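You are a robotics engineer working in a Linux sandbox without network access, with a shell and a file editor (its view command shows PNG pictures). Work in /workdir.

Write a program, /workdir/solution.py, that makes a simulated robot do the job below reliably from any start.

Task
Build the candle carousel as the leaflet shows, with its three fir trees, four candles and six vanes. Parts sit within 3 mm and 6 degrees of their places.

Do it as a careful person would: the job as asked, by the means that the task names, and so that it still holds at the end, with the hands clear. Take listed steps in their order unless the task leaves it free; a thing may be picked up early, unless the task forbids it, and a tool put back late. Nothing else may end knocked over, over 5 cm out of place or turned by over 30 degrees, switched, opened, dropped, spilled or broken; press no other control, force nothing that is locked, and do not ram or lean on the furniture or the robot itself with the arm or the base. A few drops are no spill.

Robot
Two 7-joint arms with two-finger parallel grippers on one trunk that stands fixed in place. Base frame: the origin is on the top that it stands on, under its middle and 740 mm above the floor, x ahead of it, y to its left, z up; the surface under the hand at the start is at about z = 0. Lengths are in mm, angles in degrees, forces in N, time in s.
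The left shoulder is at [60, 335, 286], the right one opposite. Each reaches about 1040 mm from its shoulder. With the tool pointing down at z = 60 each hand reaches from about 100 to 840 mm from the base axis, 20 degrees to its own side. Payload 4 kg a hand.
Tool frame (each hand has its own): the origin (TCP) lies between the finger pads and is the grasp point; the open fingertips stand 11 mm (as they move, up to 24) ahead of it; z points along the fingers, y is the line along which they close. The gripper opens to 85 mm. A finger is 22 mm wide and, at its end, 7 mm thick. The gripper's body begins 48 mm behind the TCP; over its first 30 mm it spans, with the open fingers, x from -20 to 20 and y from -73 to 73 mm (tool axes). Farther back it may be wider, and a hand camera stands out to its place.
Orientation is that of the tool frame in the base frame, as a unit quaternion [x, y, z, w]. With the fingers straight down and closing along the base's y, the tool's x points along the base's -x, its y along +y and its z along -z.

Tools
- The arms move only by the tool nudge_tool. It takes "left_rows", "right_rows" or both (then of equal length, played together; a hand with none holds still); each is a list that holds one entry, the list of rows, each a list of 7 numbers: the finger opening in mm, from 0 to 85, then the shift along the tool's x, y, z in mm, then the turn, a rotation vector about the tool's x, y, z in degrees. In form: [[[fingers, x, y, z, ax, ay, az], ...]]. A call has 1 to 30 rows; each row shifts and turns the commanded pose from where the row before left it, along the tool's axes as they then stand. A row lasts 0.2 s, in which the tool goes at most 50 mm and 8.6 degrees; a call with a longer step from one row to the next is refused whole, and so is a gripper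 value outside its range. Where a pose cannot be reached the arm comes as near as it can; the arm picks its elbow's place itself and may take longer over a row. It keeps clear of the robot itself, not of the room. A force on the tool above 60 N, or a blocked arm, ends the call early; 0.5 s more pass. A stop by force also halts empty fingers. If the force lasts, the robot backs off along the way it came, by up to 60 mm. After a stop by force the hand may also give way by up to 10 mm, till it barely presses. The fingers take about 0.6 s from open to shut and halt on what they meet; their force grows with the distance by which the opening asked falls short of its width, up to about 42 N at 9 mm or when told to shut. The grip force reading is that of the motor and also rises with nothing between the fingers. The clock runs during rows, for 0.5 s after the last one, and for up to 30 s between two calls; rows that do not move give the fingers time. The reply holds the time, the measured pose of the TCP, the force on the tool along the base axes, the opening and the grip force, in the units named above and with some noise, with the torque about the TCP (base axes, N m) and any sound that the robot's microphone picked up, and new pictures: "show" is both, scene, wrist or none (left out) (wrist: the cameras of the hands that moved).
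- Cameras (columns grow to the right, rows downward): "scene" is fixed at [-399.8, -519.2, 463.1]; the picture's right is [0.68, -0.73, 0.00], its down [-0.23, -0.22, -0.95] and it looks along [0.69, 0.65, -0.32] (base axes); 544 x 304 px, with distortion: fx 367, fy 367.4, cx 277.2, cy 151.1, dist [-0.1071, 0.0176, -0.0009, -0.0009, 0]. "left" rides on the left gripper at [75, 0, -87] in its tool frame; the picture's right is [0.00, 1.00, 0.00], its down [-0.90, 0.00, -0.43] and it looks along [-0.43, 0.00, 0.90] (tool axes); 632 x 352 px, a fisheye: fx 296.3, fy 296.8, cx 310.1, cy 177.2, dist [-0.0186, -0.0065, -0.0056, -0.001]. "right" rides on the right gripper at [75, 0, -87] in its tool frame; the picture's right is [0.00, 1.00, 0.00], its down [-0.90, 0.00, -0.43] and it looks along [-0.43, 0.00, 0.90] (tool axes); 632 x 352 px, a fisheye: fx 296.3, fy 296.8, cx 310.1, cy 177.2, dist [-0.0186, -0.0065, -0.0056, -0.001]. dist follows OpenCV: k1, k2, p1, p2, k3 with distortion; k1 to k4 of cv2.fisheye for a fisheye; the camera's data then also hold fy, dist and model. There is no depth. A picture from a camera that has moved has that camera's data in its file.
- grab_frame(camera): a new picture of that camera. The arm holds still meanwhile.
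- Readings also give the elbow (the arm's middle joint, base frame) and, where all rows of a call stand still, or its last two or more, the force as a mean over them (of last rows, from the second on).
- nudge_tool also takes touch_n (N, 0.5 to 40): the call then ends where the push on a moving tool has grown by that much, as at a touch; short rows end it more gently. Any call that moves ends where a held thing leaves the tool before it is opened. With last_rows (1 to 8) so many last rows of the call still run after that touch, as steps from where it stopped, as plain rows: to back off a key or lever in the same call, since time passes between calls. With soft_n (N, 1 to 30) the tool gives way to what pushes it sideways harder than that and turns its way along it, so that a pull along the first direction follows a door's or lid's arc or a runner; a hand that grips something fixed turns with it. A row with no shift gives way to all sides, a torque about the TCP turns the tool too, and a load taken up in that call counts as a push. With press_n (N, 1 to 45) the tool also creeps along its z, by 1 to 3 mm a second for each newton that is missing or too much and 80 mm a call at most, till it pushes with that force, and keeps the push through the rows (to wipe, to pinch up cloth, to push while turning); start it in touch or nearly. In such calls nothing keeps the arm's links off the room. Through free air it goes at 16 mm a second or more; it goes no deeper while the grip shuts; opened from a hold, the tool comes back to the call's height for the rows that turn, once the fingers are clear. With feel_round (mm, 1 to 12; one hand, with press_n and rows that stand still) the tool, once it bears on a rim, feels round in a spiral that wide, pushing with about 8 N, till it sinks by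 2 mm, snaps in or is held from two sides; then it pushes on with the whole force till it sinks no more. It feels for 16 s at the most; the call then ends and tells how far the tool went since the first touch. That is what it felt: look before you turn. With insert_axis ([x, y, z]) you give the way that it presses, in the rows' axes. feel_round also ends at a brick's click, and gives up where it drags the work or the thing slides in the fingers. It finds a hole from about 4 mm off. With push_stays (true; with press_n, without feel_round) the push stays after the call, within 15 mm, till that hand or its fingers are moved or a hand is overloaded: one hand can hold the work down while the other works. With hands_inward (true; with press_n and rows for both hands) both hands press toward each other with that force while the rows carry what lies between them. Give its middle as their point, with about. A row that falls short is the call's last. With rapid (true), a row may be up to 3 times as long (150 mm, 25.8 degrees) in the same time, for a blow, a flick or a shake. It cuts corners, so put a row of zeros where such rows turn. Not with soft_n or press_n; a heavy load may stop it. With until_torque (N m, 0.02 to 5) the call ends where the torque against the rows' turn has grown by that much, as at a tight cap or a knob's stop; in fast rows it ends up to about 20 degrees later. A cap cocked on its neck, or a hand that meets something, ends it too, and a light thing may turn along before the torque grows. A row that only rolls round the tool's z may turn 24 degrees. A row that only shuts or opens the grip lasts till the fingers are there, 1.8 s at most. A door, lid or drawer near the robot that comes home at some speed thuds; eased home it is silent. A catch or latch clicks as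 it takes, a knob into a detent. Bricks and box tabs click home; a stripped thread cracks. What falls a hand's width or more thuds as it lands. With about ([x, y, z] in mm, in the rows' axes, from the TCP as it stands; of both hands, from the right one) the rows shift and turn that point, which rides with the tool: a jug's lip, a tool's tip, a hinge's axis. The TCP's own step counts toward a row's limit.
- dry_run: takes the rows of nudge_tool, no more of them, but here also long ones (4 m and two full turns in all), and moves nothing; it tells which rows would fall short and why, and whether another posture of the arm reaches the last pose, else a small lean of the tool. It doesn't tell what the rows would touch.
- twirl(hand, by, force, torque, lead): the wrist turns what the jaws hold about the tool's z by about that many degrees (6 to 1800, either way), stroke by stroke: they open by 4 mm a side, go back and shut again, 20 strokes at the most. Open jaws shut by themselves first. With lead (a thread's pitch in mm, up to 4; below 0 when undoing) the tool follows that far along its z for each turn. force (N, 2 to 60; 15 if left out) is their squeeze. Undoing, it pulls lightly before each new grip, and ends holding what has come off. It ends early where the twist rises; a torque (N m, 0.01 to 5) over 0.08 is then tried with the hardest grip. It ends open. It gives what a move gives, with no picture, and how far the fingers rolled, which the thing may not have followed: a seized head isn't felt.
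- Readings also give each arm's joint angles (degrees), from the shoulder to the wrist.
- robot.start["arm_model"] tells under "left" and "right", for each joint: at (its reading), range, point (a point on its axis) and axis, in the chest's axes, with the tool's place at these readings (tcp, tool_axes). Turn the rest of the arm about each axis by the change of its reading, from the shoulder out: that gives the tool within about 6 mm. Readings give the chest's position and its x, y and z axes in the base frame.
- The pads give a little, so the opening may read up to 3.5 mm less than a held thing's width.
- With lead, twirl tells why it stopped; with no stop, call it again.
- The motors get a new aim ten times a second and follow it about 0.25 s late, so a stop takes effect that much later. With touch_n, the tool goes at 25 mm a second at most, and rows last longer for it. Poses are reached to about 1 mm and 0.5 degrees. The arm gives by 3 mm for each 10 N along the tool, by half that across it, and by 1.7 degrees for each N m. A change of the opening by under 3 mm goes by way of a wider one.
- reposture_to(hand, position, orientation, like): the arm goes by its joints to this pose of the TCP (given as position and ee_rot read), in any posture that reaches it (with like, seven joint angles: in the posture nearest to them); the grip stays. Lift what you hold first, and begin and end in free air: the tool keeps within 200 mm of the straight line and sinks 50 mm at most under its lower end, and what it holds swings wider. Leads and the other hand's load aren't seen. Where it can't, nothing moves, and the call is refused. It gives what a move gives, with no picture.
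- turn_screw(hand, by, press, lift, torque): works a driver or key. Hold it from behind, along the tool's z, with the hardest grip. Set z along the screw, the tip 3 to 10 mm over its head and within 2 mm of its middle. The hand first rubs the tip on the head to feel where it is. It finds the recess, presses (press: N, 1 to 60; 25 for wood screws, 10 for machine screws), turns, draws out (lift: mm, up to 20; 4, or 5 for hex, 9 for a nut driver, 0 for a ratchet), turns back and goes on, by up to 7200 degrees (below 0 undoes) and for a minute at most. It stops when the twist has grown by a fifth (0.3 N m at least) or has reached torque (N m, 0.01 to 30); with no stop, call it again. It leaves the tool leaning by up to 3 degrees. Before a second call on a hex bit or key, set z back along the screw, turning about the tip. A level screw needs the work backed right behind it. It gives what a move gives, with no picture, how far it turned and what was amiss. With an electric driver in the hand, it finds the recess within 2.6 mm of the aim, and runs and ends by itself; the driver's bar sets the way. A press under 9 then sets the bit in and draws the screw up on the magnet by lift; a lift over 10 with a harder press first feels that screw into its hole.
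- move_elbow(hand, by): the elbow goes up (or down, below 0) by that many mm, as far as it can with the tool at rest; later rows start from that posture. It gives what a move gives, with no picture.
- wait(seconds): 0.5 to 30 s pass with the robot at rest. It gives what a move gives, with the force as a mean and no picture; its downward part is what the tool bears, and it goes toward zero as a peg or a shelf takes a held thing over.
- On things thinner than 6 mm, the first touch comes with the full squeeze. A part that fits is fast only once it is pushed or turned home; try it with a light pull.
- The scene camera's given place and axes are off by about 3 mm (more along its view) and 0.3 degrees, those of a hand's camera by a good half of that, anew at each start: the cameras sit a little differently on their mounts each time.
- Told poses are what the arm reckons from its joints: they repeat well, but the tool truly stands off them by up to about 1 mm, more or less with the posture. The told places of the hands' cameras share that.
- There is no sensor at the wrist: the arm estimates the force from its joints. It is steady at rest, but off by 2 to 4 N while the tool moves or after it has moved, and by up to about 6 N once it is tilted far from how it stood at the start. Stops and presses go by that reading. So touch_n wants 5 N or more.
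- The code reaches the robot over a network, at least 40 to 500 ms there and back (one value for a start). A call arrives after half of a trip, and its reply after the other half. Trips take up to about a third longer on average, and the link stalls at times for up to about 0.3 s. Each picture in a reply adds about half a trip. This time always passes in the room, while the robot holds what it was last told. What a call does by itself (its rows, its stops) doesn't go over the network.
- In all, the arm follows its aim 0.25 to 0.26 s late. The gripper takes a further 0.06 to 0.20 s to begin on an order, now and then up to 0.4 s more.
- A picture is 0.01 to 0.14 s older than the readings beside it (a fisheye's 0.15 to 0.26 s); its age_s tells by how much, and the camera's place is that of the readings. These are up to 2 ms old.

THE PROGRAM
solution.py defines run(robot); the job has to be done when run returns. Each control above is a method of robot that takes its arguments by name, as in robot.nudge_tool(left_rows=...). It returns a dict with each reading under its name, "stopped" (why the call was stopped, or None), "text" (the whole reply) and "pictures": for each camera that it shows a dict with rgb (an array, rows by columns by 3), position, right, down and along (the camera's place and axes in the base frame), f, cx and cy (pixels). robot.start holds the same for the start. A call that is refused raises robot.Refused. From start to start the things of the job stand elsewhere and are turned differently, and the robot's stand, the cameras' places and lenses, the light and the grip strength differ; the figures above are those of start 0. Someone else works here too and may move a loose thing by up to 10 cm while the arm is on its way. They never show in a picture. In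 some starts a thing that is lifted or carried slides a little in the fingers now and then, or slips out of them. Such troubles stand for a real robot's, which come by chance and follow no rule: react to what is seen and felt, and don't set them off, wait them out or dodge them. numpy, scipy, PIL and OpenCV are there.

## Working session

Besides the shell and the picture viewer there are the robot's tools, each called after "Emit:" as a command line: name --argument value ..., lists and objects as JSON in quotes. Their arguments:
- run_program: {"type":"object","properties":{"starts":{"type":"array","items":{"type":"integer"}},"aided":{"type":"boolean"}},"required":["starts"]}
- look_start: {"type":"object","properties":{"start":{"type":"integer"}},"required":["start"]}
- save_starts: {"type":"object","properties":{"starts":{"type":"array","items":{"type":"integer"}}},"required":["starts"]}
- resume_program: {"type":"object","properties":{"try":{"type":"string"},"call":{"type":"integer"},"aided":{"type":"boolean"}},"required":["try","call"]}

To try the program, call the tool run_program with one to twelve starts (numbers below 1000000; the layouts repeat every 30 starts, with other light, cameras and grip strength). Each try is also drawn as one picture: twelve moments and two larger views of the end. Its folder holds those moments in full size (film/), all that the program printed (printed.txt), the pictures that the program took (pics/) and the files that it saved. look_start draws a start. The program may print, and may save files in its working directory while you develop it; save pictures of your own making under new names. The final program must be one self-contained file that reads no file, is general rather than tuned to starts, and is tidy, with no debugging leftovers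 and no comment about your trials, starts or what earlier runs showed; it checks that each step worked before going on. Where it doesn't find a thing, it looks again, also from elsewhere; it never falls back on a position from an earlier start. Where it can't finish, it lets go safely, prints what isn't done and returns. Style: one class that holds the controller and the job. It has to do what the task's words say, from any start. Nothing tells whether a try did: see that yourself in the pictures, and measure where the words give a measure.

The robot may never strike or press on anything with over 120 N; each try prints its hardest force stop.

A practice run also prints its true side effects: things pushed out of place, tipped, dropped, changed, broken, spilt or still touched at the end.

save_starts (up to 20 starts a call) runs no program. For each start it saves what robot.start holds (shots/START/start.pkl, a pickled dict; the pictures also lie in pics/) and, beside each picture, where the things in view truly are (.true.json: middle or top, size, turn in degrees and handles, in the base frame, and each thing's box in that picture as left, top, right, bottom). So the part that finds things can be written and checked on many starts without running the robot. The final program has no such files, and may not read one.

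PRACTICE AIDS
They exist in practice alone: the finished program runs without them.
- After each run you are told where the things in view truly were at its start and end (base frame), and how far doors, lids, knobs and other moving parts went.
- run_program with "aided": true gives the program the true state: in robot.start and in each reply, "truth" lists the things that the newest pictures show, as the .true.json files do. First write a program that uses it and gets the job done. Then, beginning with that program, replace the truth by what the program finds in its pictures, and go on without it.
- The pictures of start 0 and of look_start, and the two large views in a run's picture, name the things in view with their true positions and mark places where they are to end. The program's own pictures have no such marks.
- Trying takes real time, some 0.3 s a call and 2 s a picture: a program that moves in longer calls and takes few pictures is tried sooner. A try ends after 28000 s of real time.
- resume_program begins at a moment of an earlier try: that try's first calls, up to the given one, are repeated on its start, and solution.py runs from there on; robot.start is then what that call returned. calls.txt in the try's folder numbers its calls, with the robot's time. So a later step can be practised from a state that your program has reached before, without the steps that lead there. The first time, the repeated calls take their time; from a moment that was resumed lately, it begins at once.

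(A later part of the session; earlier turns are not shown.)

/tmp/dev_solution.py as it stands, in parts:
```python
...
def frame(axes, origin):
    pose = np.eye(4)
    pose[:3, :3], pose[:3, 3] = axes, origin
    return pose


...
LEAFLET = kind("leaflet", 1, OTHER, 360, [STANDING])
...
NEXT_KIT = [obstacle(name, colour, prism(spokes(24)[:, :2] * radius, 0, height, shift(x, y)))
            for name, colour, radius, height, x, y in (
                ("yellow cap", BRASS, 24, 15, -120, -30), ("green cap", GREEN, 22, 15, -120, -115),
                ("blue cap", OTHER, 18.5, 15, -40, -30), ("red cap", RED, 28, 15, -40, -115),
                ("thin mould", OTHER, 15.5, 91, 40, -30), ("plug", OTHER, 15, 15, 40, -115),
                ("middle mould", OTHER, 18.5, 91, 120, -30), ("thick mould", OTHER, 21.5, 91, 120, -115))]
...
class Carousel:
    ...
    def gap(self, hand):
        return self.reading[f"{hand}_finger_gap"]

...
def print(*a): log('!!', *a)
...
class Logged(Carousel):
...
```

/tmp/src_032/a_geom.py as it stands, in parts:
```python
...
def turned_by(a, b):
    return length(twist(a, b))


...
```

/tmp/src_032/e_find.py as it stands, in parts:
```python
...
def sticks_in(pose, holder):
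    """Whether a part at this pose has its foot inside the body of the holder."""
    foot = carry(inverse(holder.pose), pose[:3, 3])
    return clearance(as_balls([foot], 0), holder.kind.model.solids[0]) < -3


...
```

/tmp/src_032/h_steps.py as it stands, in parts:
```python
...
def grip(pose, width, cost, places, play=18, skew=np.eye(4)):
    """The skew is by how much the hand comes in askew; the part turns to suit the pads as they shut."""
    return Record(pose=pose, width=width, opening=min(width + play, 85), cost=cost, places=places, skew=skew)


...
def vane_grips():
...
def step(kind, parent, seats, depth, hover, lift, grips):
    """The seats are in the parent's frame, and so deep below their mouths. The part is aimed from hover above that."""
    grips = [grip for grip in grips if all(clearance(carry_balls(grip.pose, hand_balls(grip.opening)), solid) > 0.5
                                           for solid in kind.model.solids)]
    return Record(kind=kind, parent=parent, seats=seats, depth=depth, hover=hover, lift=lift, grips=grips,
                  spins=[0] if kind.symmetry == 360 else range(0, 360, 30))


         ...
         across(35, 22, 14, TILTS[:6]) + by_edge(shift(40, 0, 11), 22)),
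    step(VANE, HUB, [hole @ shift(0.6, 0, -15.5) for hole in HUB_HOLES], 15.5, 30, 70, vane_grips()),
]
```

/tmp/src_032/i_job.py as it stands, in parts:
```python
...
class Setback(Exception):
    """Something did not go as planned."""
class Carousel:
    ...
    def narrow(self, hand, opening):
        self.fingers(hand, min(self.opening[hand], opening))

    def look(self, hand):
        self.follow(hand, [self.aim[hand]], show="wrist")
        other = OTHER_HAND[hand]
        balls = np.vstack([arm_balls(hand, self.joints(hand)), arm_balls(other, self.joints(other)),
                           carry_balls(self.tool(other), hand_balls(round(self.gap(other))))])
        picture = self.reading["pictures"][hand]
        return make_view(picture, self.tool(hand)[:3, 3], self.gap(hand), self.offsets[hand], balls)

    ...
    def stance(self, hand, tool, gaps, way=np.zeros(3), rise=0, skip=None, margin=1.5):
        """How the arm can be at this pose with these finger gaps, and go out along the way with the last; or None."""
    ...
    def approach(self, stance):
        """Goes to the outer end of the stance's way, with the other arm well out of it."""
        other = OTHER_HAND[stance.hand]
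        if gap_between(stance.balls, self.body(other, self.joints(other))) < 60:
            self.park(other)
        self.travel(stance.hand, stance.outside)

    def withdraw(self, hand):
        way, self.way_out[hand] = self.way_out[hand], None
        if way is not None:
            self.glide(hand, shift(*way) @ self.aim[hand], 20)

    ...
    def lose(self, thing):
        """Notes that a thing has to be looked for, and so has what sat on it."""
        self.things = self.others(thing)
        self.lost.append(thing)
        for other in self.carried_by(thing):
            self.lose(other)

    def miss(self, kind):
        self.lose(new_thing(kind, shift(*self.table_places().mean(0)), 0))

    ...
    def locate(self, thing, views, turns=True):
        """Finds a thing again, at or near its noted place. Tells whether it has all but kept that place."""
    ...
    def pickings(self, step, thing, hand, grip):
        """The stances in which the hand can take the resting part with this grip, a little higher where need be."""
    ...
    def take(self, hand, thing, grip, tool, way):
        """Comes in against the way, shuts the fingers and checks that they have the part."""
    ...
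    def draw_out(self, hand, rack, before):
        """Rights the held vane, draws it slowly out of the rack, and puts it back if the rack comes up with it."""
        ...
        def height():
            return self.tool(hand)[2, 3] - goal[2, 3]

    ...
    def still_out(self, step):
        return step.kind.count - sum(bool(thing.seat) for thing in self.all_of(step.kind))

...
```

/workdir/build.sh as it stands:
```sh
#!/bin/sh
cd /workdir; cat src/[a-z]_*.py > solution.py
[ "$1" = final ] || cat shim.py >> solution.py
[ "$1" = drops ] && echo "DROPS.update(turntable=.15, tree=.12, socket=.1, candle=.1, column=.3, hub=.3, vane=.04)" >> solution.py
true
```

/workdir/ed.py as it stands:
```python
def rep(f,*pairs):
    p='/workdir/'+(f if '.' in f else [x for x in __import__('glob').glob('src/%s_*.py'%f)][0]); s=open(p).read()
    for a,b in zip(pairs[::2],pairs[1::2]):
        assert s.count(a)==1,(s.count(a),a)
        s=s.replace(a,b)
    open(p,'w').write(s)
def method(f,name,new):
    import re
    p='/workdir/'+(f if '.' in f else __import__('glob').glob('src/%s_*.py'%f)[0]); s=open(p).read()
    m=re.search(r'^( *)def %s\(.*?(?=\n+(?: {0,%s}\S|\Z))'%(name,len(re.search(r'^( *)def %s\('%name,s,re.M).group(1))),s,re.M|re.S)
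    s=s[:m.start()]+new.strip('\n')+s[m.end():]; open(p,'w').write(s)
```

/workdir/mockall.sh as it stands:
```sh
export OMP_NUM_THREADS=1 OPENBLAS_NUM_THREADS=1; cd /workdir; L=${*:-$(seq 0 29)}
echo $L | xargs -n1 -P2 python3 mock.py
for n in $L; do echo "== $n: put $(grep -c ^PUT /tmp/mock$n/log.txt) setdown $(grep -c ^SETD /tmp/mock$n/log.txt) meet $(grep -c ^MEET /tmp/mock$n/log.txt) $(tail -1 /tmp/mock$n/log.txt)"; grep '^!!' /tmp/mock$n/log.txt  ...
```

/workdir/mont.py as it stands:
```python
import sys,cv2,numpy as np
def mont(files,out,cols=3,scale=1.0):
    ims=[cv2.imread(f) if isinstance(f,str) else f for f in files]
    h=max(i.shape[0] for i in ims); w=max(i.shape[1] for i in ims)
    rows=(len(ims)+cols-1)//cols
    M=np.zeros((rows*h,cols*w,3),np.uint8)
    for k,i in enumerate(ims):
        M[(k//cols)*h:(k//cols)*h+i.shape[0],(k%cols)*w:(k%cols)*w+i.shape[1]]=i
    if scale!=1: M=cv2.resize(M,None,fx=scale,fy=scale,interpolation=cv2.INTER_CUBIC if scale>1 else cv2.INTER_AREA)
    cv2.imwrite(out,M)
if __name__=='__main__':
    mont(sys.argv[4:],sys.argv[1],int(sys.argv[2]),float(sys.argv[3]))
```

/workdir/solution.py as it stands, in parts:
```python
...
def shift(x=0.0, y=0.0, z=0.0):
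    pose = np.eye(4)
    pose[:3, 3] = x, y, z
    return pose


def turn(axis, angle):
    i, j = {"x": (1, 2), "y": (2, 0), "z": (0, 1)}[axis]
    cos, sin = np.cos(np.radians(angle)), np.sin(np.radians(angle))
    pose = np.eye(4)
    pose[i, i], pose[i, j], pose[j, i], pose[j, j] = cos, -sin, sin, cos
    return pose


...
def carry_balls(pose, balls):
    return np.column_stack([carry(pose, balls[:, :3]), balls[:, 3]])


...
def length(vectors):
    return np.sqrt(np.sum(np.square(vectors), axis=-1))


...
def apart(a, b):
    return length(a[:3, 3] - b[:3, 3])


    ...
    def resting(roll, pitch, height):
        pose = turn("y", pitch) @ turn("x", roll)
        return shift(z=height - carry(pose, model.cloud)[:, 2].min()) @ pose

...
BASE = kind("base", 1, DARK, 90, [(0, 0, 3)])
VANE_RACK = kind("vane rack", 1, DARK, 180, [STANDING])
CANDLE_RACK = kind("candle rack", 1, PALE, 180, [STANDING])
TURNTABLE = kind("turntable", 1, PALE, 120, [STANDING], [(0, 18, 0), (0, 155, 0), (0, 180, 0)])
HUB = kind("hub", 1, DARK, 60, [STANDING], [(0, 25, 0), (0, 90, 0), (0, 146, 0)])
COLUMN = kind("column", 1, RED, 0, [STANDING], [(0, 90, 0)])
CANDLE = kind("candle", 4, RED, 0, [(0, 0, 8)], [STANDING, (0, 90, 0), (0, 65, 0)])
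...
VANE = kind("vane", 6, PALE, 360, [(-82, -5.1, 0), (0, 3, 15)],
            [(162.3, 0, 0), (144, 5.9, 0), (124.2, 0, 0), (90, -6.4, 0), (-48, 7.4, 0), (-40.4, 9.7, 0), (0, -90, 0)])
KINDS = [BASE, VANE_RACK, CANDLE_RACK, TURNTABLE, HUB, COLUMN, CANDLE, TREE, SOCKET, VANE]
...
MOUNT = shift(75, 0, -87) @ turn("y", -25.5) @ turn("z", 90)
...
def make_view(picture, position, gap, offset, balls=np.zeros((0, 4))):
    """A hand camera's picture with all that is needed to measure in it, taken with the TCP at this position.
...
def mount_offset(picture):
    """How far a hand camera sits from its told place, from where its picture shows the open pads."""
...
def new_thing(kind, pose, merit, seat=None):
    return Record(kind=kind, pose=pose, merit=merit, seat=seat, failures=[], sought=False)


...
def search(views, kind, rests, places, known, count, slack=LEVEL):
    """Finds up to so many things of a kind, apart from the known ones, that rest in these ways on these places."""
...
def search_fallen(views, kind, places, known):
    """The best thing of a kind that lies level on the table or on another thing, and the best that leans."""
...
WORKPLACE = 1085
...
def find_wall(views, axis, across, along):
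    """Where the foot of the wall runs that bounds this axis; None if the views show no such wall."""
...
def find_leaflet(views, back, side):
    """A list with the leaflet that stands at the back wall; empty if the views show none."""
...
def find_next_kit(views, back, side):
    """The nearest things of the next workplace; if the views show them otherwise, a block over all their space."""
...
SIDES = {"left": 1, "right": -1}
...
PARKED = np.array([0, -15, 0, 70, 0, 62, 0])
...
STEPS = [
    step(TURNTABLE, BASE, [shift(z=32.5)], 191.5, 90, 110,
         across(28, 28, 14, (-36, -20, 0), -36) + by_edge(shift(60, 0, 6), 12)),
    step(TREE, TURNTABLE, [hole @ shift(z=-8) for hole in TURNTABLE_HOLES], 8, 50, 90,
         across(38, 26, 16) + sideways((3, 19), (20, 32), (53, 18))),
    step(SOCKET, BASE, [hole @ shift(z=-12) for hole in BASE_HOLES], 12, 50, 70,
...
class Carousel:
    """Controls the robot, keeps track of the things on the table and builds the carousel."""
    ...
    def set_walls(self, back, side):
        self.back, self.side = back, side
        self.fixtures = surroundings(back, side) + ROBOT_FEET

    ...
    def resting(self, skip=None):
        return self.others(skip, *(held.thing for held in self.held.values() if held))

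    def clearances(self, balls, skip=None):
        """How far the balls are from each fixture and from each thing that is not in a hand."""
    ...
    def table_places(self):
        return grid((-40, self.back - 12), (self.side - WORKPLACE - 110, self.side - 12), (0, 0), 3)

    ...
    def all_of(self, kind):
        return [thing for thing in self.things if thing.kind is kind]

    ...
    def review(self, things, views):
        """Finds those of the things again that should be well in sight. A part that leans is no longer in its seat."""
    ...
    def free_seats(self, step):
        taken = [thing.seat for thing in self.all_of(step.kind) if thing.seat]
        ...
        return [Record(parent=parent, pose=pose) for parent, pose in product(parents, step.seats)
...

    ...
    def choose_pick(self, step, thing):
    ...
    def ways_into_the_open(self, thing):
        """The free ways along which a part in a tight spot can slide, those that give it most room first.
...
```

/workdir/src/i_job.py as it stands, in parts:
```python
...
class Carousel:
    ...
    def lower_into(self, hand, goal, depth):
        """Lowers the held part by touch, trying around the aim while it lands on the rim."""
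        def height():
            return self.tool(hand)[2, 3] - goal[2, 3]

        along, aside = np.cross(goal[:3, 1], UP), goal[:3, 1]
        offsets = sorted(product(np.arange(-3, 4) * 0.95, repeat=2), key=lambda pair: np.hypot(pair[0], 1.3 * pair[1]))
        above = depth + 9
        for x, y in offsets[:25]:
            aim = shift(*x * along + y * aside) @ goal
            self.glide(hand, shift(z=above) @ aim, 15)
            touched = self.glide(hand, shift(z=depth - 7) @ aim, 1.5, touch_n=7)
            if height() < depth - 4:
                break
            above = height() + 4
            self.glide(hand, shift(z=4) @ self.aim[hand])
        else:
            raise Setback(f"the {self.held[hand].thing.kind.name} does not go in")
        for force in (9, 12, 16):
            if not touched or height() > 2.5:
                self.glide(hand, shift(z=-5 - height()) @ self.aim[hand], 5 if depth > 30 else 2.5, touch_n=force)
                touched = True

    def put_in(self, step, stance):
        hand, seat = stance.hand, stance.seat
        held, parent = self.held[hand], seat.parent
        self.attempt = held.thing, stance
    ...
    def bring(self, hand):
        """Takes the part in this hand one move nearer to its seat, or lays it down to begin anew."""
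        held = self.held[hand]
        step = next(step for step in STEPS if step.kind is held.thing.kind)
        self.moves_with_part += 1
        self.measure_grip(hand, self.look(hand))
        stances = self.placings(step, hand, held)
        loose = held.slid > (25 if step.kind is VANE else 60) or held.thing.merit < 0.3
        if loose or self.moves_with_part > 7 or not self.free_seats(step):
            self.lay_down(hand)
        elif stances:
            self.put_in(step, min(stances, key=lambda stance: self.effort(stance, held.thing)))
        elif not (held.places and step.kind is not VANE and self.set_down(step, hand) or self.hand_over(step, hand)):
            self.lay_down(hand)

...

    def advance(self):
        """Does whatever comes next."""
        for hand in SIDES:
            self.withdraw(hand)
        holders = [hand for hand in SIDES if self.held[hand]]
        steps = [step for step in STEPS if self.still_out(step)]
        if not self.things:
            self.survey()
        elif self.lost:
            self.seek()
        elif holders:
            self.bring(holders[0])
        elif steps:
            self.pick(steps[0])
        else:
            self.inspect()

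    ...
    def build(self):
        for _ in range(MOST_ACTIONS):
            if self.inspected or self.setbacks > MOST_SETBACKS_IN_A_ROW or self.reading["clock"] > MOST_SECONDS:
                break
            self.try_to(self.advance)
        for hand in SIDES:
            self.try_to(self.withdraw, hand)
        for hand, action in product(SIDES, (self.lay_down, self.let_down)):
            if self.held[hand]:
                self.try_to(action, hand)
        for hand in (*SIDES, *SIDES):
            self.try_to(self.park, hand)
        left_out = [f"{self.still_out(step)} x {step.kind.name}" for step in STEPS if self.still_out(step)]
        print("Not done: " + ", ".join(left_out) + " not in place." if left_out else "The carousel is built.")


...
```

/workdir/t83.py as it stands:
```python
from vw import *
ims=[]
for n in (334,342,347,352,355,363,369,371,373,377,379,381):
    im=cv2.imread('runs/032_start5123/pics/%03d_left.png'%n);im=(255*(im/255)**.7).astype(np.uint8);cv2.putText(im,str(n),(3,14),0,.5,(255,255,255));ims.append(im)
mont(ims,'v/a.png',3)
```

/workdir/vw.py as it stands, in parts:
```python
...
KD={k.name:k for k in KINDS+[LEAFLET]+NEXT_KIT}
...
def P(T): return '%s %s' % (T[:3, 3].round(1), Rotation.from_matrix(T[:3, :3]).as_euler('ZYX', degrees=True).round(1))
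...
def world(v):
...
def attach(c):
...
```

View /workdir/v/a.png

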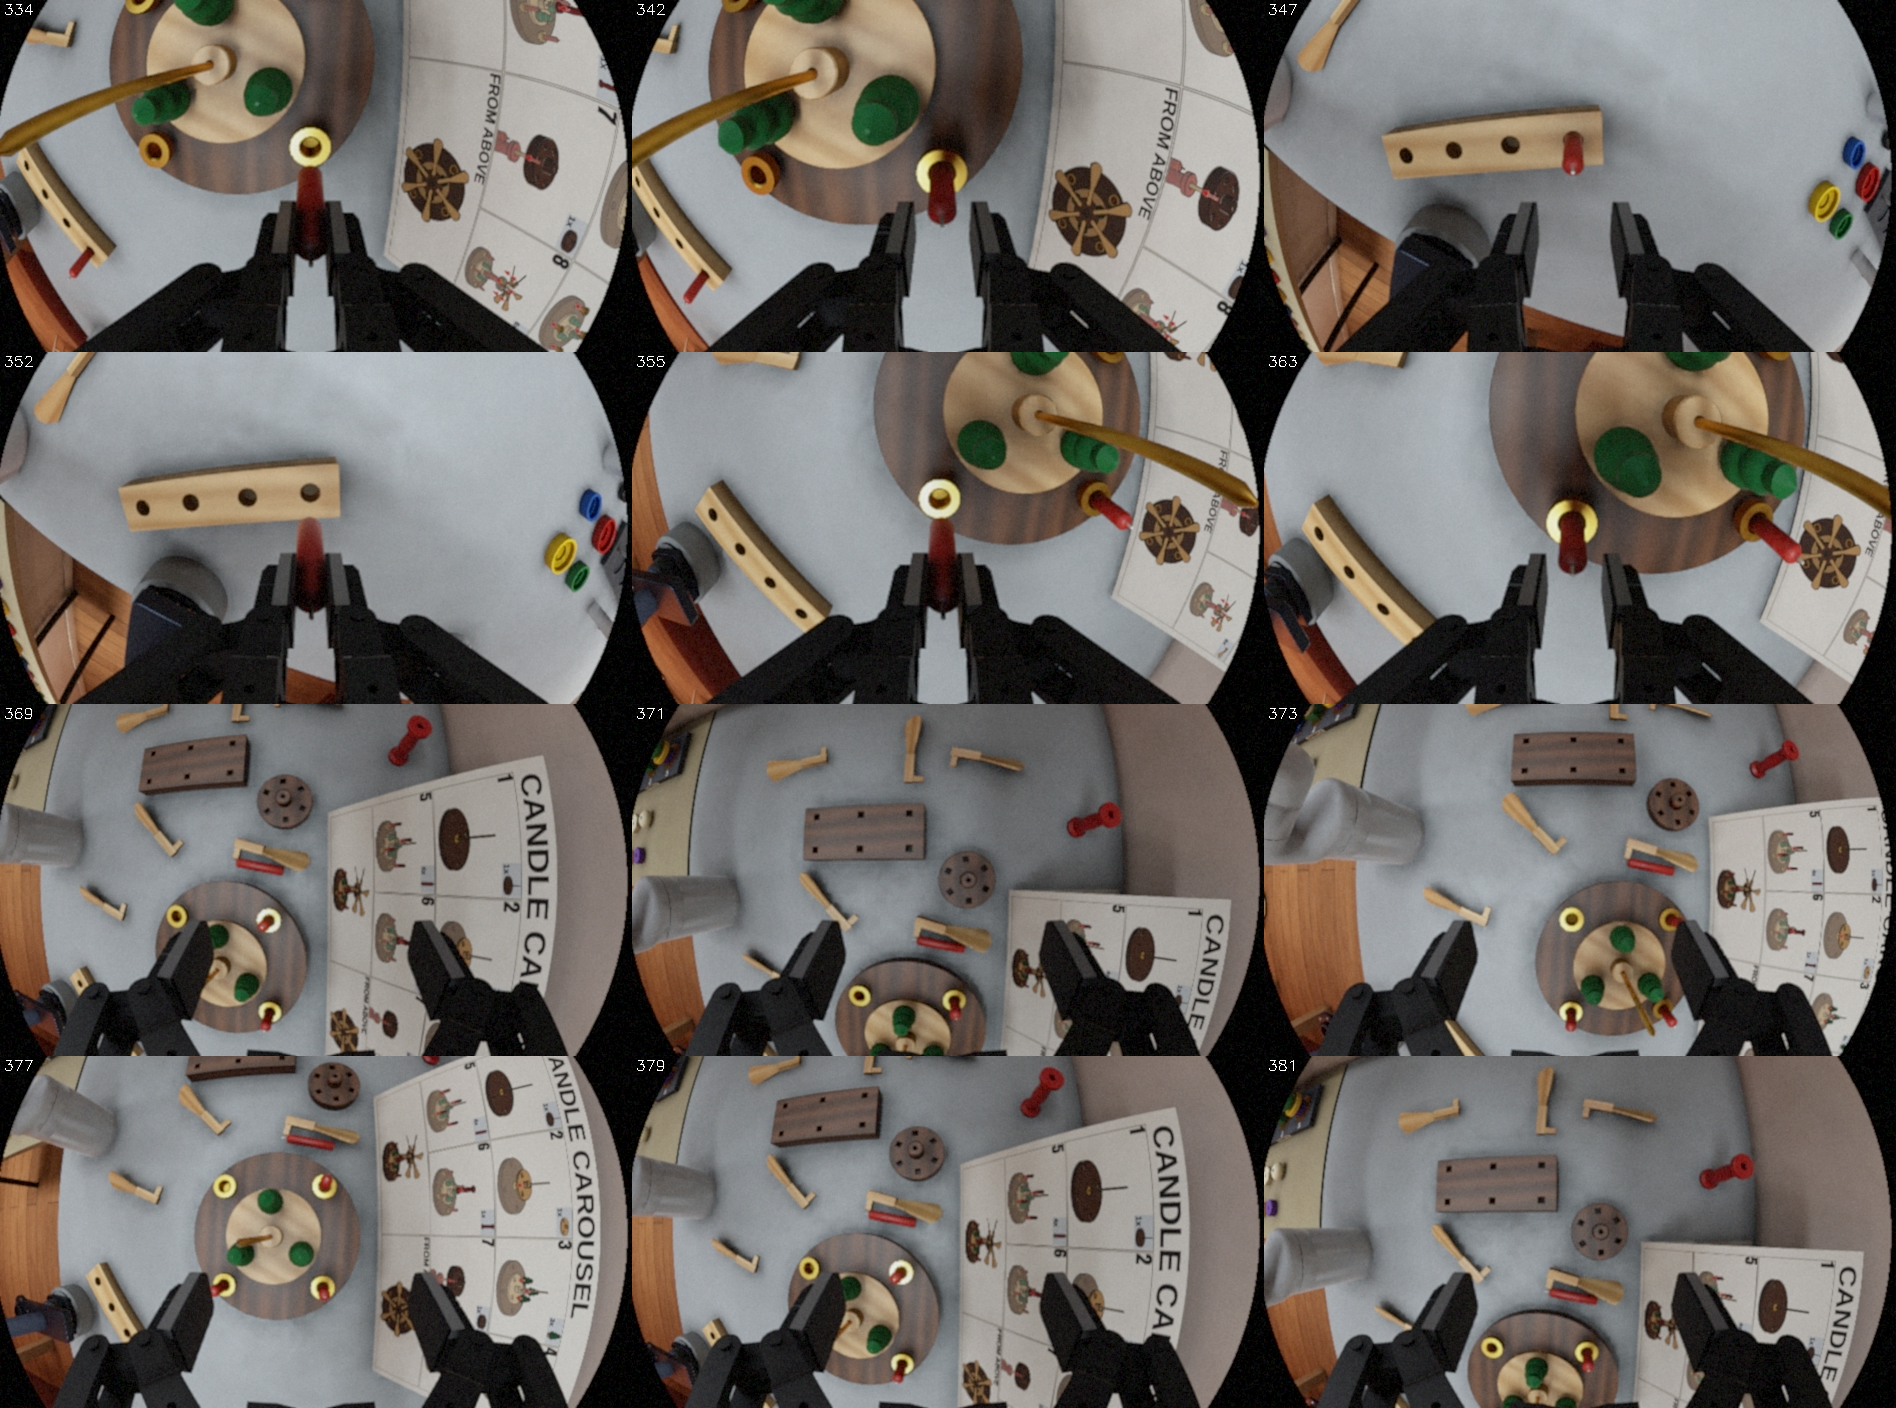

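```bash
cd /workdir && sed -i 's/for n in (.*):/for n in (260,265,270,280,285,288):/' t83.py && python3 t83.py; for n in 260 265 270 280 285; do cut -c1-150 runs/032_start5123/pics/${n}_left.json; echo; done; sed -n 222,256p runs/032_start5123/calls.txt | tr '\n' ';'
```

```text
{"position": [195.8, 25.0, 245.2], "right": [0.002, -1.0, -0.0002], "down": [-0.9037, -0.0019, 0.4281], "along": [-0.4281, -0.0007, -0.9037], "f": 296

{"position": [196.6, 24.3, 244.9], "right": [0.0021, -1.0, -0.0009], "down": [-0.9037, -0.0022, 0.4282], "along": [-0.4282, -0.0001, -0.9037], "f": 29

{"position": [540.8, 246.8, 258.3], "right": [0.4872, -0.8732, 0.0049], "down": [-0.7769, -0.4309, 0.4592], "along": [-0.3988, -0.2275, -0.8884], "f":

{"position": [543.0, 249.3, 228.9], "right": [0.487, -0.8734, 0.0053], "down": [-0.7735, -0.4284, 0.467], "along": [-0.4057, -0.2315, -0.8843], "f": 2

{"position": [521.8, 198.5, 420.2], "right": [1.0, -0.0004, -0.0009], "down": [-0.0003, -1.0, 0.0088], "along": [-0.0009, -0.0088, -1.0], "f": 296.3, 

222 425.3 s reposture_to;223 426.1 s nudge_tool;224 427.0 s nudge_tool;225 431.0 s nudge_tool;226 432.4 s nudge_tool;227 434.0 s nudge_tool;228 434.8 s nudge_tool;229 437.3 s reposture_to;230 439.1 s reposture_to;231 440.9 s reposture_to;232 442.6 s reposture_to;233 443.3 s nudge_tool;234 444.2 s nudge_tool;235 445.4 s nudge_tool;236 448.2 s nudge_tool;237 449.4 s nudge_tool;238 450.9 s nudge_tool;239 452.6 s nudge_tool;240 453.7 s nudge_tool;241 454.9 s nudge_tool;242 455.7 s nudge_tool;243 456.9 s nudge_tool;244 459.7 s reposture_to;245 462.5 s reposture_to;246 464.1 s nudge_tool;247 464.9 s nudge_tool;248 466.4 s reposture_to;249 467.7 s reposture_to;250 468.5 s nudge_tool;251 470.3 s reposture_to;252 471.1 s nudge_tool;253 472.7 s reposture_to;254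 474.2 s reposture_to;255 475.0 s nudge_tool;256 485.8 s nudge_tool;
```

View /workdir/v/a.png

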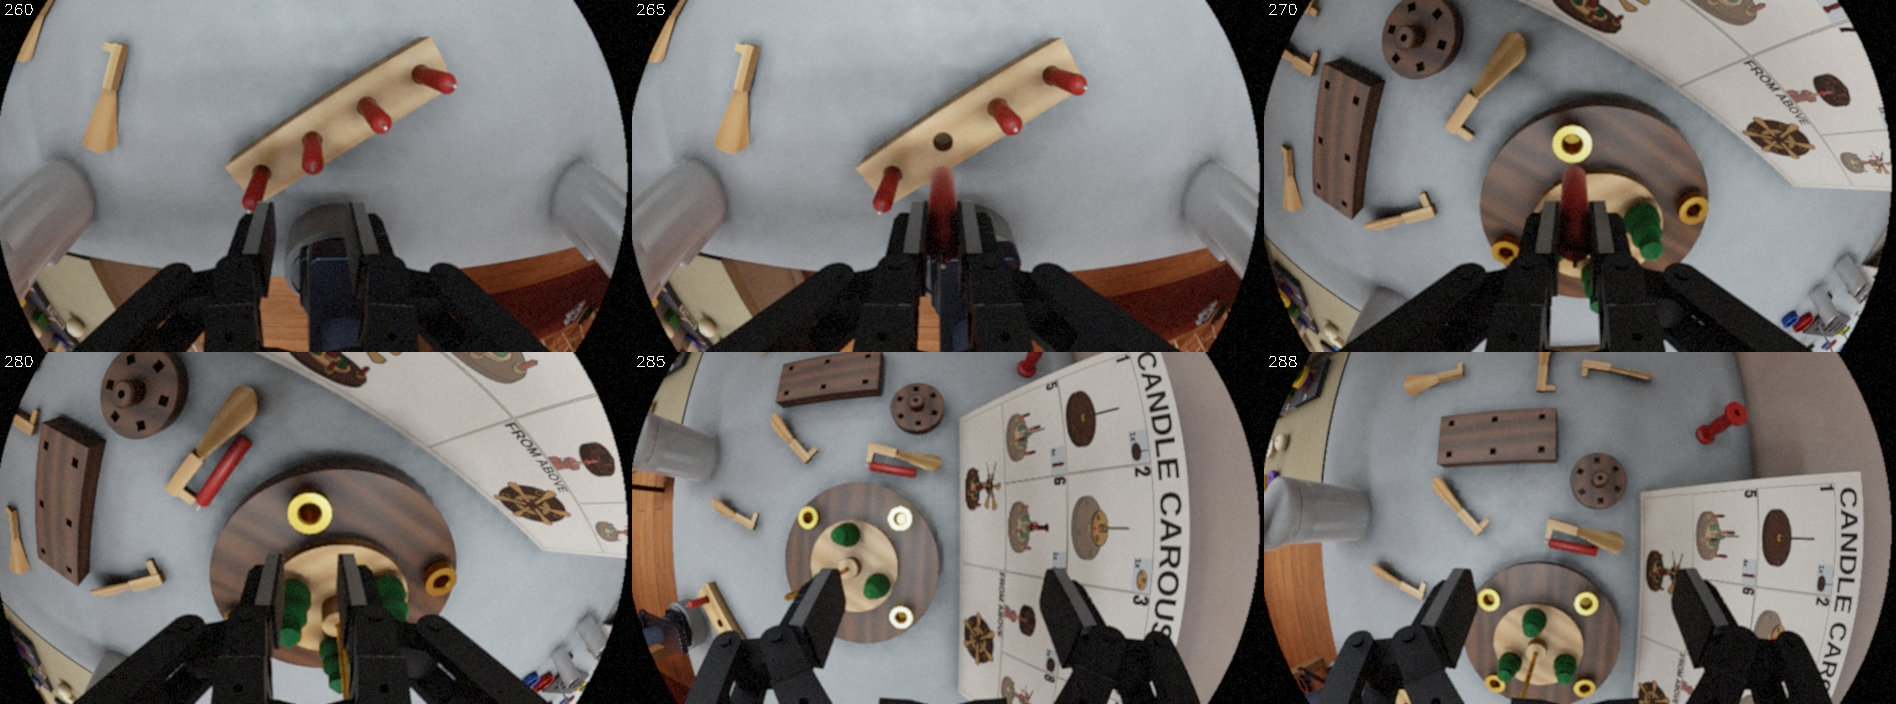

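```bash
cd /workdir && cp solution.py /tmp/solution_032_final.py && cat > t84.py <<'E'
import os; os.environ['OMP_NUM_THREADS']=os.environ['OPENBLAS_NUM_THREADS']='1'
from vw import *
import json,time
D='runs/032_start5123/pics/'
def load(n):
    f=glob.glob(D+n+'*.png')[0];p=json.load(open(f[:-3]+'json'));p['rgb']=cv2.imread(f)[...,::-1];p['hand']=f.split('_')[-1][:-4];return p
OFF={h:mount_offset(load('000_'+h)) for h in SIDES};print(OFF)
def vw(n):
    p=load('%03d'%n);R=np.array([p['right'],p['down'],p['along']]).T@MOUNT[:3,:3].T
    v=make_view(p,np.array(p['position'])-R@MOUNT[:3,3],85,OFF[p['hand']]);v.call=n;return v
V=[vw(n) for n in (10,14,18,26,30,33)]
c=Carousel.__new__(Carousel);c.held=dict.fromkeys(SIDES);c.lost=[]
side=find_wall(V[:3],1,(435,900),(100,690));back=find_wall(V,0,(600,900),(side-WORKPLACE,side));print(back,side);c.set_walls(back,side)
c.things=find_leaflet(V,back,side)+find_next_kit(V,back,side)
for kind in (BASE,VANE_RACK,CANDLE_RACK,HUB,COLUMN,TURNTABLE,VANE):
    c.things+=map(grounded,search(V,kind,kind.usual,c.table_places(),c.things,kind.count))
W=[vw(n) for n in (369,371,373,377)]
base=c.all_of(BASE)[0];c.things=[t for t in c.things if t.kind is not TURNTABLE]
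for st in STEPS[:4]:
    for seat in c.free_seats(st):
        pose=seat.parent.pose@seat.pose
        if st.kind is TURNTABLE: pose=shift(*pose[:3,3])@turn('z',-29)
        if st.kind is CANDLE and length(pose[:2,3]-(337,209))<10: continue
        c.things.append(new_thing(st.kind,pose,1,seat))
for t in c.all_of(VANE): print(P(t.pose))
c.review([t for t in c.things if not t.seat and t.kind in KINDS and length(t.pose[:2,3]-(446,278))<170],W)
F=search_fallen(W,CANDLE,c.table_places(),c.things)
for f in F: print(P(f.pose),f.merit)
c.things.append(max(F,key=lambda t:t.merit))
for t in c.things[9:]: print(t.kind.name,P(t.pose),'%.2f'%t.merit)
pickle.dump(([(t.kind.name,t.pose,bool(t.seat)) for t in c.things],(back,side),OFF),open('/tmp/s5123.pkl','wb'))
E
python3 t84.py; cat > t85.py <<'E'
import os; os.environ['OMP_NUM_THREADS']=os.environ['OPENBLAS_NUM_THREADS']='1'
from vw import *
import time
S,walls,_=pickle.load(open('/tmp/s5123.pkl','rb'))
c=world(Record(walls=walls,things=[Record(kind=KD[n],pose=p,seat=s) for n,p,s in S]));attach(c);c.reading={h+'_joint angles':PARKED for h in SIDES}
can=c.things[-1];vane=min(c.all_of(VANE),key=lambda t:apart(t.pose,can.pose))
class Stop(Exception): pass
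def fingers(*a): raise Stop
c.fingers=fingers
def shove(t):
    try: return c.shove(t)
    except Stop: return P(c.attempt[1].tool)
if __name__=='__main__':
  for t,st in ((can,STEPS[3]),(vane,STEPS[-1])):
    t0=time.time();r=c.choose_pick(st,t);print(t.kind.name,r and (r[1].hand,r[0].width,r[1].cost,P(r[1].tool)),time.time()-t0)
    print(np.array(c.ways_into_the_open(t))[:5],shove(t),time.time()-t0)
    b=carry_balls(t.pose,t.kind.model.balls);print([(o.kind.name,round(g)) for o,g in zip(c.resting(t),c.clearances(b,t)[len(c.fixtures):]) if g<50])
E
python3 t85.py
```

```text
{'left': array([-1.32, -0.26, -0.6 ]), 'right': array([-1.59,  0.49, -2.25])}
752.0 743.0
[423.7 516.5   4.1] [ 87.1  -5.1 -82. ]
[260.9 581.5   4.1] [-172.6   -5.1  -82. ]
[327.6 316.9   4.1] [133.3  -5.1 -82. ]
[416.1 286.6   4.1] [-14.   -5.1 -82. ]
[467.6 539.2   4.1] [-12.4  -5.1 -82. ]
[216.6 219.7   4.1] [157.1  -5.1 -82. ]
[484.4 271.8   6.8] [169.3  90.    0. ] 0.8911074899854703
[484.3 271.8   5.8] [-110.5   82.3   80.2] 0.7476631621831797
base [402.1 142.9  -1.2] [-0.6 -0.  -0. ] 0.70
vane rack [339.7 436.1   0. ] [-0. -0.  0.] 0.87
candle rack [134.7   3.7   0. ] [-56.1   0.    0. ] 0.65
hub [485.5 369.9   1.2] [-25.5  -0.   -0. ] 0.82
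column [658.5 451.3  -1. ] [-0. -0.  0.] 0.79
vane [423.7 516.5   4.1] [ 87.1  -5.1 -82. ] 0.80
vane [260.9 581.5   4.1] [-172.6   -5.1  -82. ] 0.80
vane [327.3 316.7   4.2] [133.2  -5.1 -82. ] 0.77
vane [414.6 290.8   4.7] [-16.5  -5.1 -82. ] 0.79
vane [467.6 539.2   4.1] [-12.4  -5.1 -82. ] 0.76
vane [216.6 219.7   4.1] [157.1  -5.1 -82. ] 0.70
turntable [402.1 142.9  31.3] [-29.  -0.   0.] 1.00
tree [439.7 122.1  35.3] [-29.  -0.   0.] 1.00
tree [401.4 185.9  35.3] [-29.  -0.   0.] 1.00
tree [365.3 120.8  35.3] [-29.  -0.   0.] 1.00
socket [467.9 207.3  14.8] [-0.6 -0.  -0. ] 1.00
socket [337.8 208.7  14.8] [-0.6 -0.  -0. ] 1.00
socket [336.3  78.6  14.8] [-0.6 -0.  -0. ] 1.00
socket [466.4  77.2  14.8] [-0.6 -0.  -0. ] 1.00
candle [467.9 207.3  23.3] [-0.6 -0.  -0. ] 1.00
candle [336.3  78.6  23.3] [-0.6 -0.  -0. ] 1.00
candle [466.4  77.2  23.3] [-0.6 -0.  -0. ] 1.00
candle [484.4 271.8   6.8] [169.3  90.    0. ] 0.89
candle None 4.720118761062622
[[ 34.64 -20.     0.  ]
 [ 37.59 -13.68   0.  ]
 [ 30.64 -25.71   0.  ]
 [ 39.39  -6.95   0.  ]
 [-39.39  -6.95   0.  ]] False 12.269171953201294
[('base', 18), ('hub', 49), ('vane', 2), ('socket', 48)]
vane ('left', 12, np.float64(4.75901634697548), '[440.5 311.6  29.1] [-16.5  -5.1 163. ]') 1.3796679973602295
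[[-37.59  13.68   0.  ]
 [-39.39   6.95   0.  ]
 [-34.64  20.     0.  ]
 [-40.     0.     0.  ]
 [-69.28  40.     0.  ]] [532.7 278.2  27.9] [-20. -20. 180.] 2.032541275024414
[('leaflet', 28), ('base', 31), ('hub', 26), ('candle', 1)]
<sys>:0: UserWarning: Gimbal lock detected. Setting third angle to zero since it is not possible to uniquely determine all angles.
```

```bash
cd /workdir && grep -n "lower_into" -A6 shim.py | head -30; grep -n "def " shim.py | tr '\n' ' '; grep -n "def " mock.py | tr '\n' ' '; grep -h -o -E "^ *IN [a-z]+ .*" runs/0[12]*/log.txt runs/03*/log.txt | head -3; cat st.py | tail -12
```

```text
77:    def lower_into(s, h, *a):
78:        c = s.calls; n = s.held[h].thing.kind.name; super().lower_into(h, *a); r = s.tool(h)[2, 3] - a[0][2, 3]; log(' LOWERED', n, 'height', r and round(r, 1), 'calls', s.calls - c, 'off', (s.tool(h) - a[0])[:3, 3] @ np.array([np.cross(a[0][:3, 1], UP), a[0][:3, 1]]).T); return r
79-def run(robot):
80-    c = Logged(robot)
81-    try: c.build()
82-    except BaseException: log('!!', traceback.format_exc()); raise
83-    finally: log('END %.0f s sim, %.0f s real, %d calls' % (c.reading['clock'], time.time() - c.t0, c.calls))
9:def log(*a): builtins.print(*a, file=_log, flush=True) 10:def print(*a): log('!!', *a) 11:def P(T): return '%s %s' % (T[:3, 3], Rotation.from_matrix(T[:3, :3]).as_euler('ZYX', degrees=True)) 13:def settle_loose(v, k, p, t): 19:    def __init__(s, robot): 21:    def command(s, hand, goal, control, **a): 28:    def look(s, hand): 33:    def locate(s, t, views, *a, **k): 37:    def measure_grip(s, h, *a, **k): 41:    def survey(s): 44:    def choose_pick(s, step, t): 48:    def put_in(s, step, st): log('PUT', step.kind.name, st.hand, P(st.tool), 'cost %.1f' % st.cost); return super().put_in(step, st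) 49:    def route(s, h, g, **k): 55:    def follow(s, h, poses, **o): 59:    def swing(s, h, a, b): 66:    def shove(s, t): t0 = time.process_time(); r = super().shove(t); log('!! SHOVE', t.kind.name, P(t.pose), r, 'cpu %.0f' % (time.process_time() - t0)); return r 67:    def draw_out(s, *a): log('DRAW'); return super().draw_out(*a) 68:    def lay_down(s, *a): log('LAYDOWN'); return super().lay_down(*a) 69:    def seek(s): 71:    def inspect(s): 74:    def set_down(s, *a, **k): log('SETDOWN'); return super().set_down(*a, **k) 75:    def meeting(s, *a): 77:    def lower_into(s, h, *a): 79:def run(robot): 5:    def __init__(s,n): s.start=pickle.load(open(f'/workdir/shots/{n}/start.pkl','rb')); s.r=dict(s.start); s.T={h:frame(Rotation.from_quat(s.r[h+'_ee_rot']).as_matrix(),s.r[h+'_position']) for h in SIDES} 6:    def put(s,h,T,q): 10:    def reposture_to(s,hand,position,orientation,like): 13:    def nudge_tool(s,**a): 20:    def look(s,h): 23:    def locate(s,*a,**k): return True 24:    def check(s,*a): pass 25:    def inspect(s): s.inspected=True 26:    def swing(s,h,a,b): super().swing(h,a,b); s.reading=s.robot.put(h,s.robot.T[h],b.joints) 27:    def measure_grip(s,*a,**k): return 0 28:    def take(s,h,t,g,*a): s.robot.width[h]=g.width; return super().take(h,t,g,*a) 29:    def lower_into(s,h,goal,*a): s.glide(h,goal,4) 39:def find_wall(v,axis,across,along): return B if axis==0 else (W if W<across[1] else None) 40:def find_leaflet(v,b,s): return [new_thing(LEAFLET,F[0][1],1)] 41:def search(v,k,*a): return [new_thing(k,p,1) for m,p in F if m==k.name][:k.count] 42:def settle_loose(v,k,p,t): return p,1 43:def fit(v,m,pose,*a,**k): return pose,1         m=re.match(r' LOWERED (\S+) height (\S+) calls (\d+)',l)
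        if m:
            n+=1
            if abs(float(m[2].replace('None','0')))>2.5 or int(m[3])>7: hops.append('%s@%s:%s/%s'%(m[1],c,m[2],m[3]))
        m=re.match(r' found (\D+) (\S+)',l)
        if m and float(m[2])<.35 and m[1]!='leaflet': print(l.rstrip())
        if l.startswith('!! refused it found'): ref+=1
        elif l.startswith('SEEK') and ' got ' not in l: pass
        elif l.startswith('!!') and seen.setdefault(l,[]).append(1) is None and len(seen[l])>3: pass
        elif l.startswith('!!') or l.startswith('SEEK') or l.startswith('LAY') or l.startswith('DROP'): print(' ',c,l.rstrip()[:170])
        meet+=l.startswith('MEET');sd+=l.startswith('SETD')
        if l.startswith('END'): print(' ',l.strip(),'| in',n,'meet',meet,'setd',sd,'ref',ref,*hops)
```

```bash
cd /workdir && cat > e3.py <<'E'
from ed import *
method('i','pick','''
    def fetch(self, thing, grip, stance):
        """Goes to a loose part, and picks it up if it still lies as noted."""
        hand = stance.hand
        self.attempt, self.moves_with_part = (thing, stance), 0
        self.narrow(hand, grip.opening)
        self.approach(stance)
        self.fingers(hand, grip.opening)
        view = self.look(hand)
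        stances = self.pickings(step_of(thing), thing, hand, grip) if self.locate(thing, [view]) else []
        exact = min(stances, key=lambda near: turned_by(near.tool, stance.tool), default=None)
        if exact and turned_by(exact.tool, stance.tool) < 12:
            self.take(hand, thing, grip, exact.tool, exact.way)
            for rack in self.all_of(VANE_RACK):
                if thing.kind is VANE and sticks_in(thing.pose, rack):
                    self.draw_out(hand, rack, view)
            self.withdraw(hand)

    def make_room(self, thing):
        """Moves a part out of a tight spot, or else a loose part that hems it in; tells whether it could."""
        if self.shove(thing):
            return True
        gaps = self.clearances(carry_balls(thing.pose, thing.kind.model.balls), thing)[len(self.fixtures):]
        close = [other for gap, other in sorted(zip(gaps, self.resting(thing)), key=lambda pair: pair[0])
                 if gap < 30 and step_of(other) and not other.seat and len(other.failures) < 3]
        for other in close:
            choice = self.choose_pick(step_of(other), other)
            if choice:
                self.fetch(other, *choice)
                return True
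        return any(self.shove(other) for other in close)

    def pick(self, step):
        """Fetches one of the step's loose parts. One that no hand gets at is first looked at anew, then freed."""
        loose = [thing for thing in self.all_of(step.kind) if not thing.seat]
        if not (loose and self.all_of(step.parent)):
            self.miss(step.parent if loose else step.kind)
            return
        halfway = shift(*self.all_of(step.parent)[0].pose[:2, 3] / 2)
        for thing in sorted(loose, key=lambda thing: (len(thing.failures) // 3, apart(thing.pose, halfway))):
            choice = self.choose_pick(step, thing)
            if choice:
                break
        if (not choice or len(thing.failures) % 4 == 3) and thing.sought and self.make_room(thing):
            return
        if not choice:
            self.lose(thing)
            raise Setback(f"no hand can get at the {step.kind.name}")
        self.fetch(thing, *choice)
''')
rep('i','''        step = next(step for step in STEPS if step.kind is held.thing.kind)
''','''        step = step_of(held.thing)
''',
'''        if loose or self.moves_with_part > 7 or not self.free_seats(step):''',
'''        if loose or self.moves_with_part > 7 or step is not self.open_steps()[0] or not self.free_seats(step):''',
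'''        """Takes the part in this hand one move nearer to its seat, or lays it down to begin anew."""''',
'''        """Takes the part in this hand one move nearer to its seat, or lays it down till it can be taken anew."""''',
'''    def advance(self):
''','''    def open_steps(self):
        return [step for step in STEPS if self.still_out(step)]

    def advance(self):
''',
'''        steps = [step for step in STEPS if self.still_out(step)]
        if not self.things''','''        if not self.things''',
'''        elif steps:
            self.pick(steps[0])''','''        elif self.open_steps():
            self.pick(self.open_steps()[0])''',
'''{step.kind.name}" for step in STEPS if self.still_out(step)]''','''{step.kind.name}" for step in self.open_steps()]''',
'''                touched = True

    def put_in''','''                touched = True
        if height() > max(depth - 14, 8):
            raise Setback(f"the {self.held[hand].thing.kind.name} jams at the mouth of its seat")

    def put_in''')
rep('h','''15.5, 30, 70, vane_grips()),
]
''','''15.5, 30, 70, vane_grips()),
]


def step_of(thing):
    """The step in which the thing is put in; None if it is not one of the parts."""
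    return next((step for step in STEPS if step.kind is thing.kind), None)
''')
E
python3 e3.py; ./build.sh final; python3 lint.py; tail -8 src/h_steps.py | cat -A | cut -c1-80
```

```text
unused run 1871
unused __init__ 1027
1873 lines; long: []
]$
$
$
def step_of(thing):$
    """The step in which the thing is put in; None if it is not one of the parts
    return next((step for step in STEPS if step.kind is thing.kind), None)$
$
$
```

```bash
cd /workdir && grep -h " LOWERED" runs/01[2-9]*/log.txt runs/02*/log.txt runs/03*/log.txt | awk '{n[$2]++; if ($4+0>3) print} END {for (k in n) print k,n[k]}'; ./build.sh; cp solution.py /tmp/dev_solution.py; python3 - <<'E'
import pickle,numpy as np
S,walls,OFF=pickle.load(open('/tmp/s5123.pkl','rb'))
S=[(n,p.round(6).tolist(),s) for n,p,s in S]
open('/workdir/solution.py','a').write('''
STATE=%r
WALLS=%r
def _survey(s):
    s.set_walls(*WALLS); KD={k.name:k for k in KINDS+[LEAFLET]+NEXT_KIT}
    s.opening={h:round(s.gap(h)) for h in SIDES}
    s.things=[new_thing(KD[n],frame(Rotation.from_matrix(np.array(p)[:3,:3]).as_matrix(),np.array(p)[:3,3]),.8) for n,p,_ in STATE]
    for st in STEPS:
        for t,(_,_,seat) in zip(s.things,STATE):
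            if t.kind is st.kind and seat: t.seat=min(s.free_seats(st),key=lambda q:apart(q.parent.pose@q.pose,t.pose))
Logged.survey=_survey
del STEPS[4:4]
_pick=Carousel.pick
def pick(s,step):
    if step.kind is COLUMN: s.inspected=True
    else: _pick(s,step)
Logged.pick=pick
MOST_ACTIONS=24
MOST_SETBACKS_IN_A_ROW=4
OFFS=%r
def mount_offset(p): return np.array(OFFS[p['hand']])
_run=run
def run(robot):
    robot.start['pictures']={h:dict(hand=h,rgb=np.zeros(3)) for h in SIDES}; _run(robot)
'''%(S,tuple(map(float,walls)),{h:o.tolist() for h,o in OFF.items()}))
E
python3 -m py_compile solution.py && (nohup sh mockall.sh 23 10 3 7 > /tmp/mock.out 2>&1 &)
```

```text
 LOWERED candle height 6.5 calls 5 off [-0.   1.5]
 LOWERED candle height 5.8 calls 8 off [-1.5  0.4]
 LOWERED vane height 11.0 calls 8 off [0.1 0.7]
 LOWERED candle height 3.5 calls 5 off [-0.3  0.4]
column 124
vane 732
socket 520
hub 123
turntable 130
candle 512
tree 392
```

Emit:
resume_program --try "032_start5123" --call 333

```text
start 5123: the program ran to its end; ended at 922 s after 163 calls; force stops 0; side effects: none; picture: runs/033_start5123/film.png
truly, at the start (base frame, mm): carousel base middle [401.0, 143.0, 112.0], turned -91.0 degrees; carousel turntable middle [301.0, -85.0, 17.0], turned -84.0 degrees; wooden fir tree middle [493.0, -293.0, 35.0], turned -175.0 degrees; wooden fir tree middle [690.0, -127.0, 35.0], turned 83.0 degrees; wooden fir tree middle [450.0, -157.0, 35.0], turned 166.0 degrees; brass candle socket middle [172.0, -244.0, 15.0], turned 92.0 degrees; small red candle middle [93.0, 65.0, 47.0], turned -56.0 degrees; brass candle socket middle [266.0, -265.0, 15.0], turned -60.0 degrees; small red candle middle [121.0, 24.0, 47.0], turned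 -56.0 degrees; brass candle socket middle [480.0, -228.0, 15.0], turned 174.0 degrees; small red candle middle [149.0, -18.0, 47.0], turned -56.0 degrees; brass candle socket middle [505.0, -67.0, 15.0], turned -88.0 degrees; small red candle middle [177.0, -59.0, 47.0], turned -56.0 degrees; turned column middle [656.0, 450.0, 55.0], turned 65.0 degrees; fan hub middle [485.0, 369.0, 21.0], turned -85.0 degrees; fan vane middle [214.0, 558.0, 11.0], turned -173.0 degrees
truly, at the end (base frame, mm): carousel base middle [402.0, 143.0, 112.0], turned -91.0 degrees; carousel turntable middle [402.0, 143.0, 49.0], turned -29.0 degrees; wooden fir tree middle [439.0, 122.0, 71.0], turned 34.0 degrees; wooden fir tree middle [401.0, 186.0, 71.0], turned -66.0 degrees; wooden fir tree middle [364.0, 122.0, 71.0], turned -104.0 degrees; brass candle socket middle [466.0, 77.0, 31.0], turned 6.0 degrees; small red candle middle [466.0, 78.0, 63.0], turned 3.0 degrees; brass candle socket middle [336.0, 79.0, 31.0], turned -121.0 degrees; small red candle middle [337.0, 208.0, 63.0], turned -163.0 degrees; brass candle socket middle [337.0, 208.0, 31.0], turned -38.0 degrees; small red candle middle [468.0, 207.0, 63.0], turned -57.0 degrees; brass candle socket middle [468.0, 207.0, 31.0], turned -41.0 degrees; small red candle middle [337.0, 79.0, 63.0], turned 3.0 degrees; turned column middle [656.0, 450.0, 55.0], turned 65.0 degrees; fan hub middle [485.0, 369.0, 21.0], turned -85.0 degrees; fan vane middle [214.0, 558.0, 11.0], turned -173.0 degrees
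```

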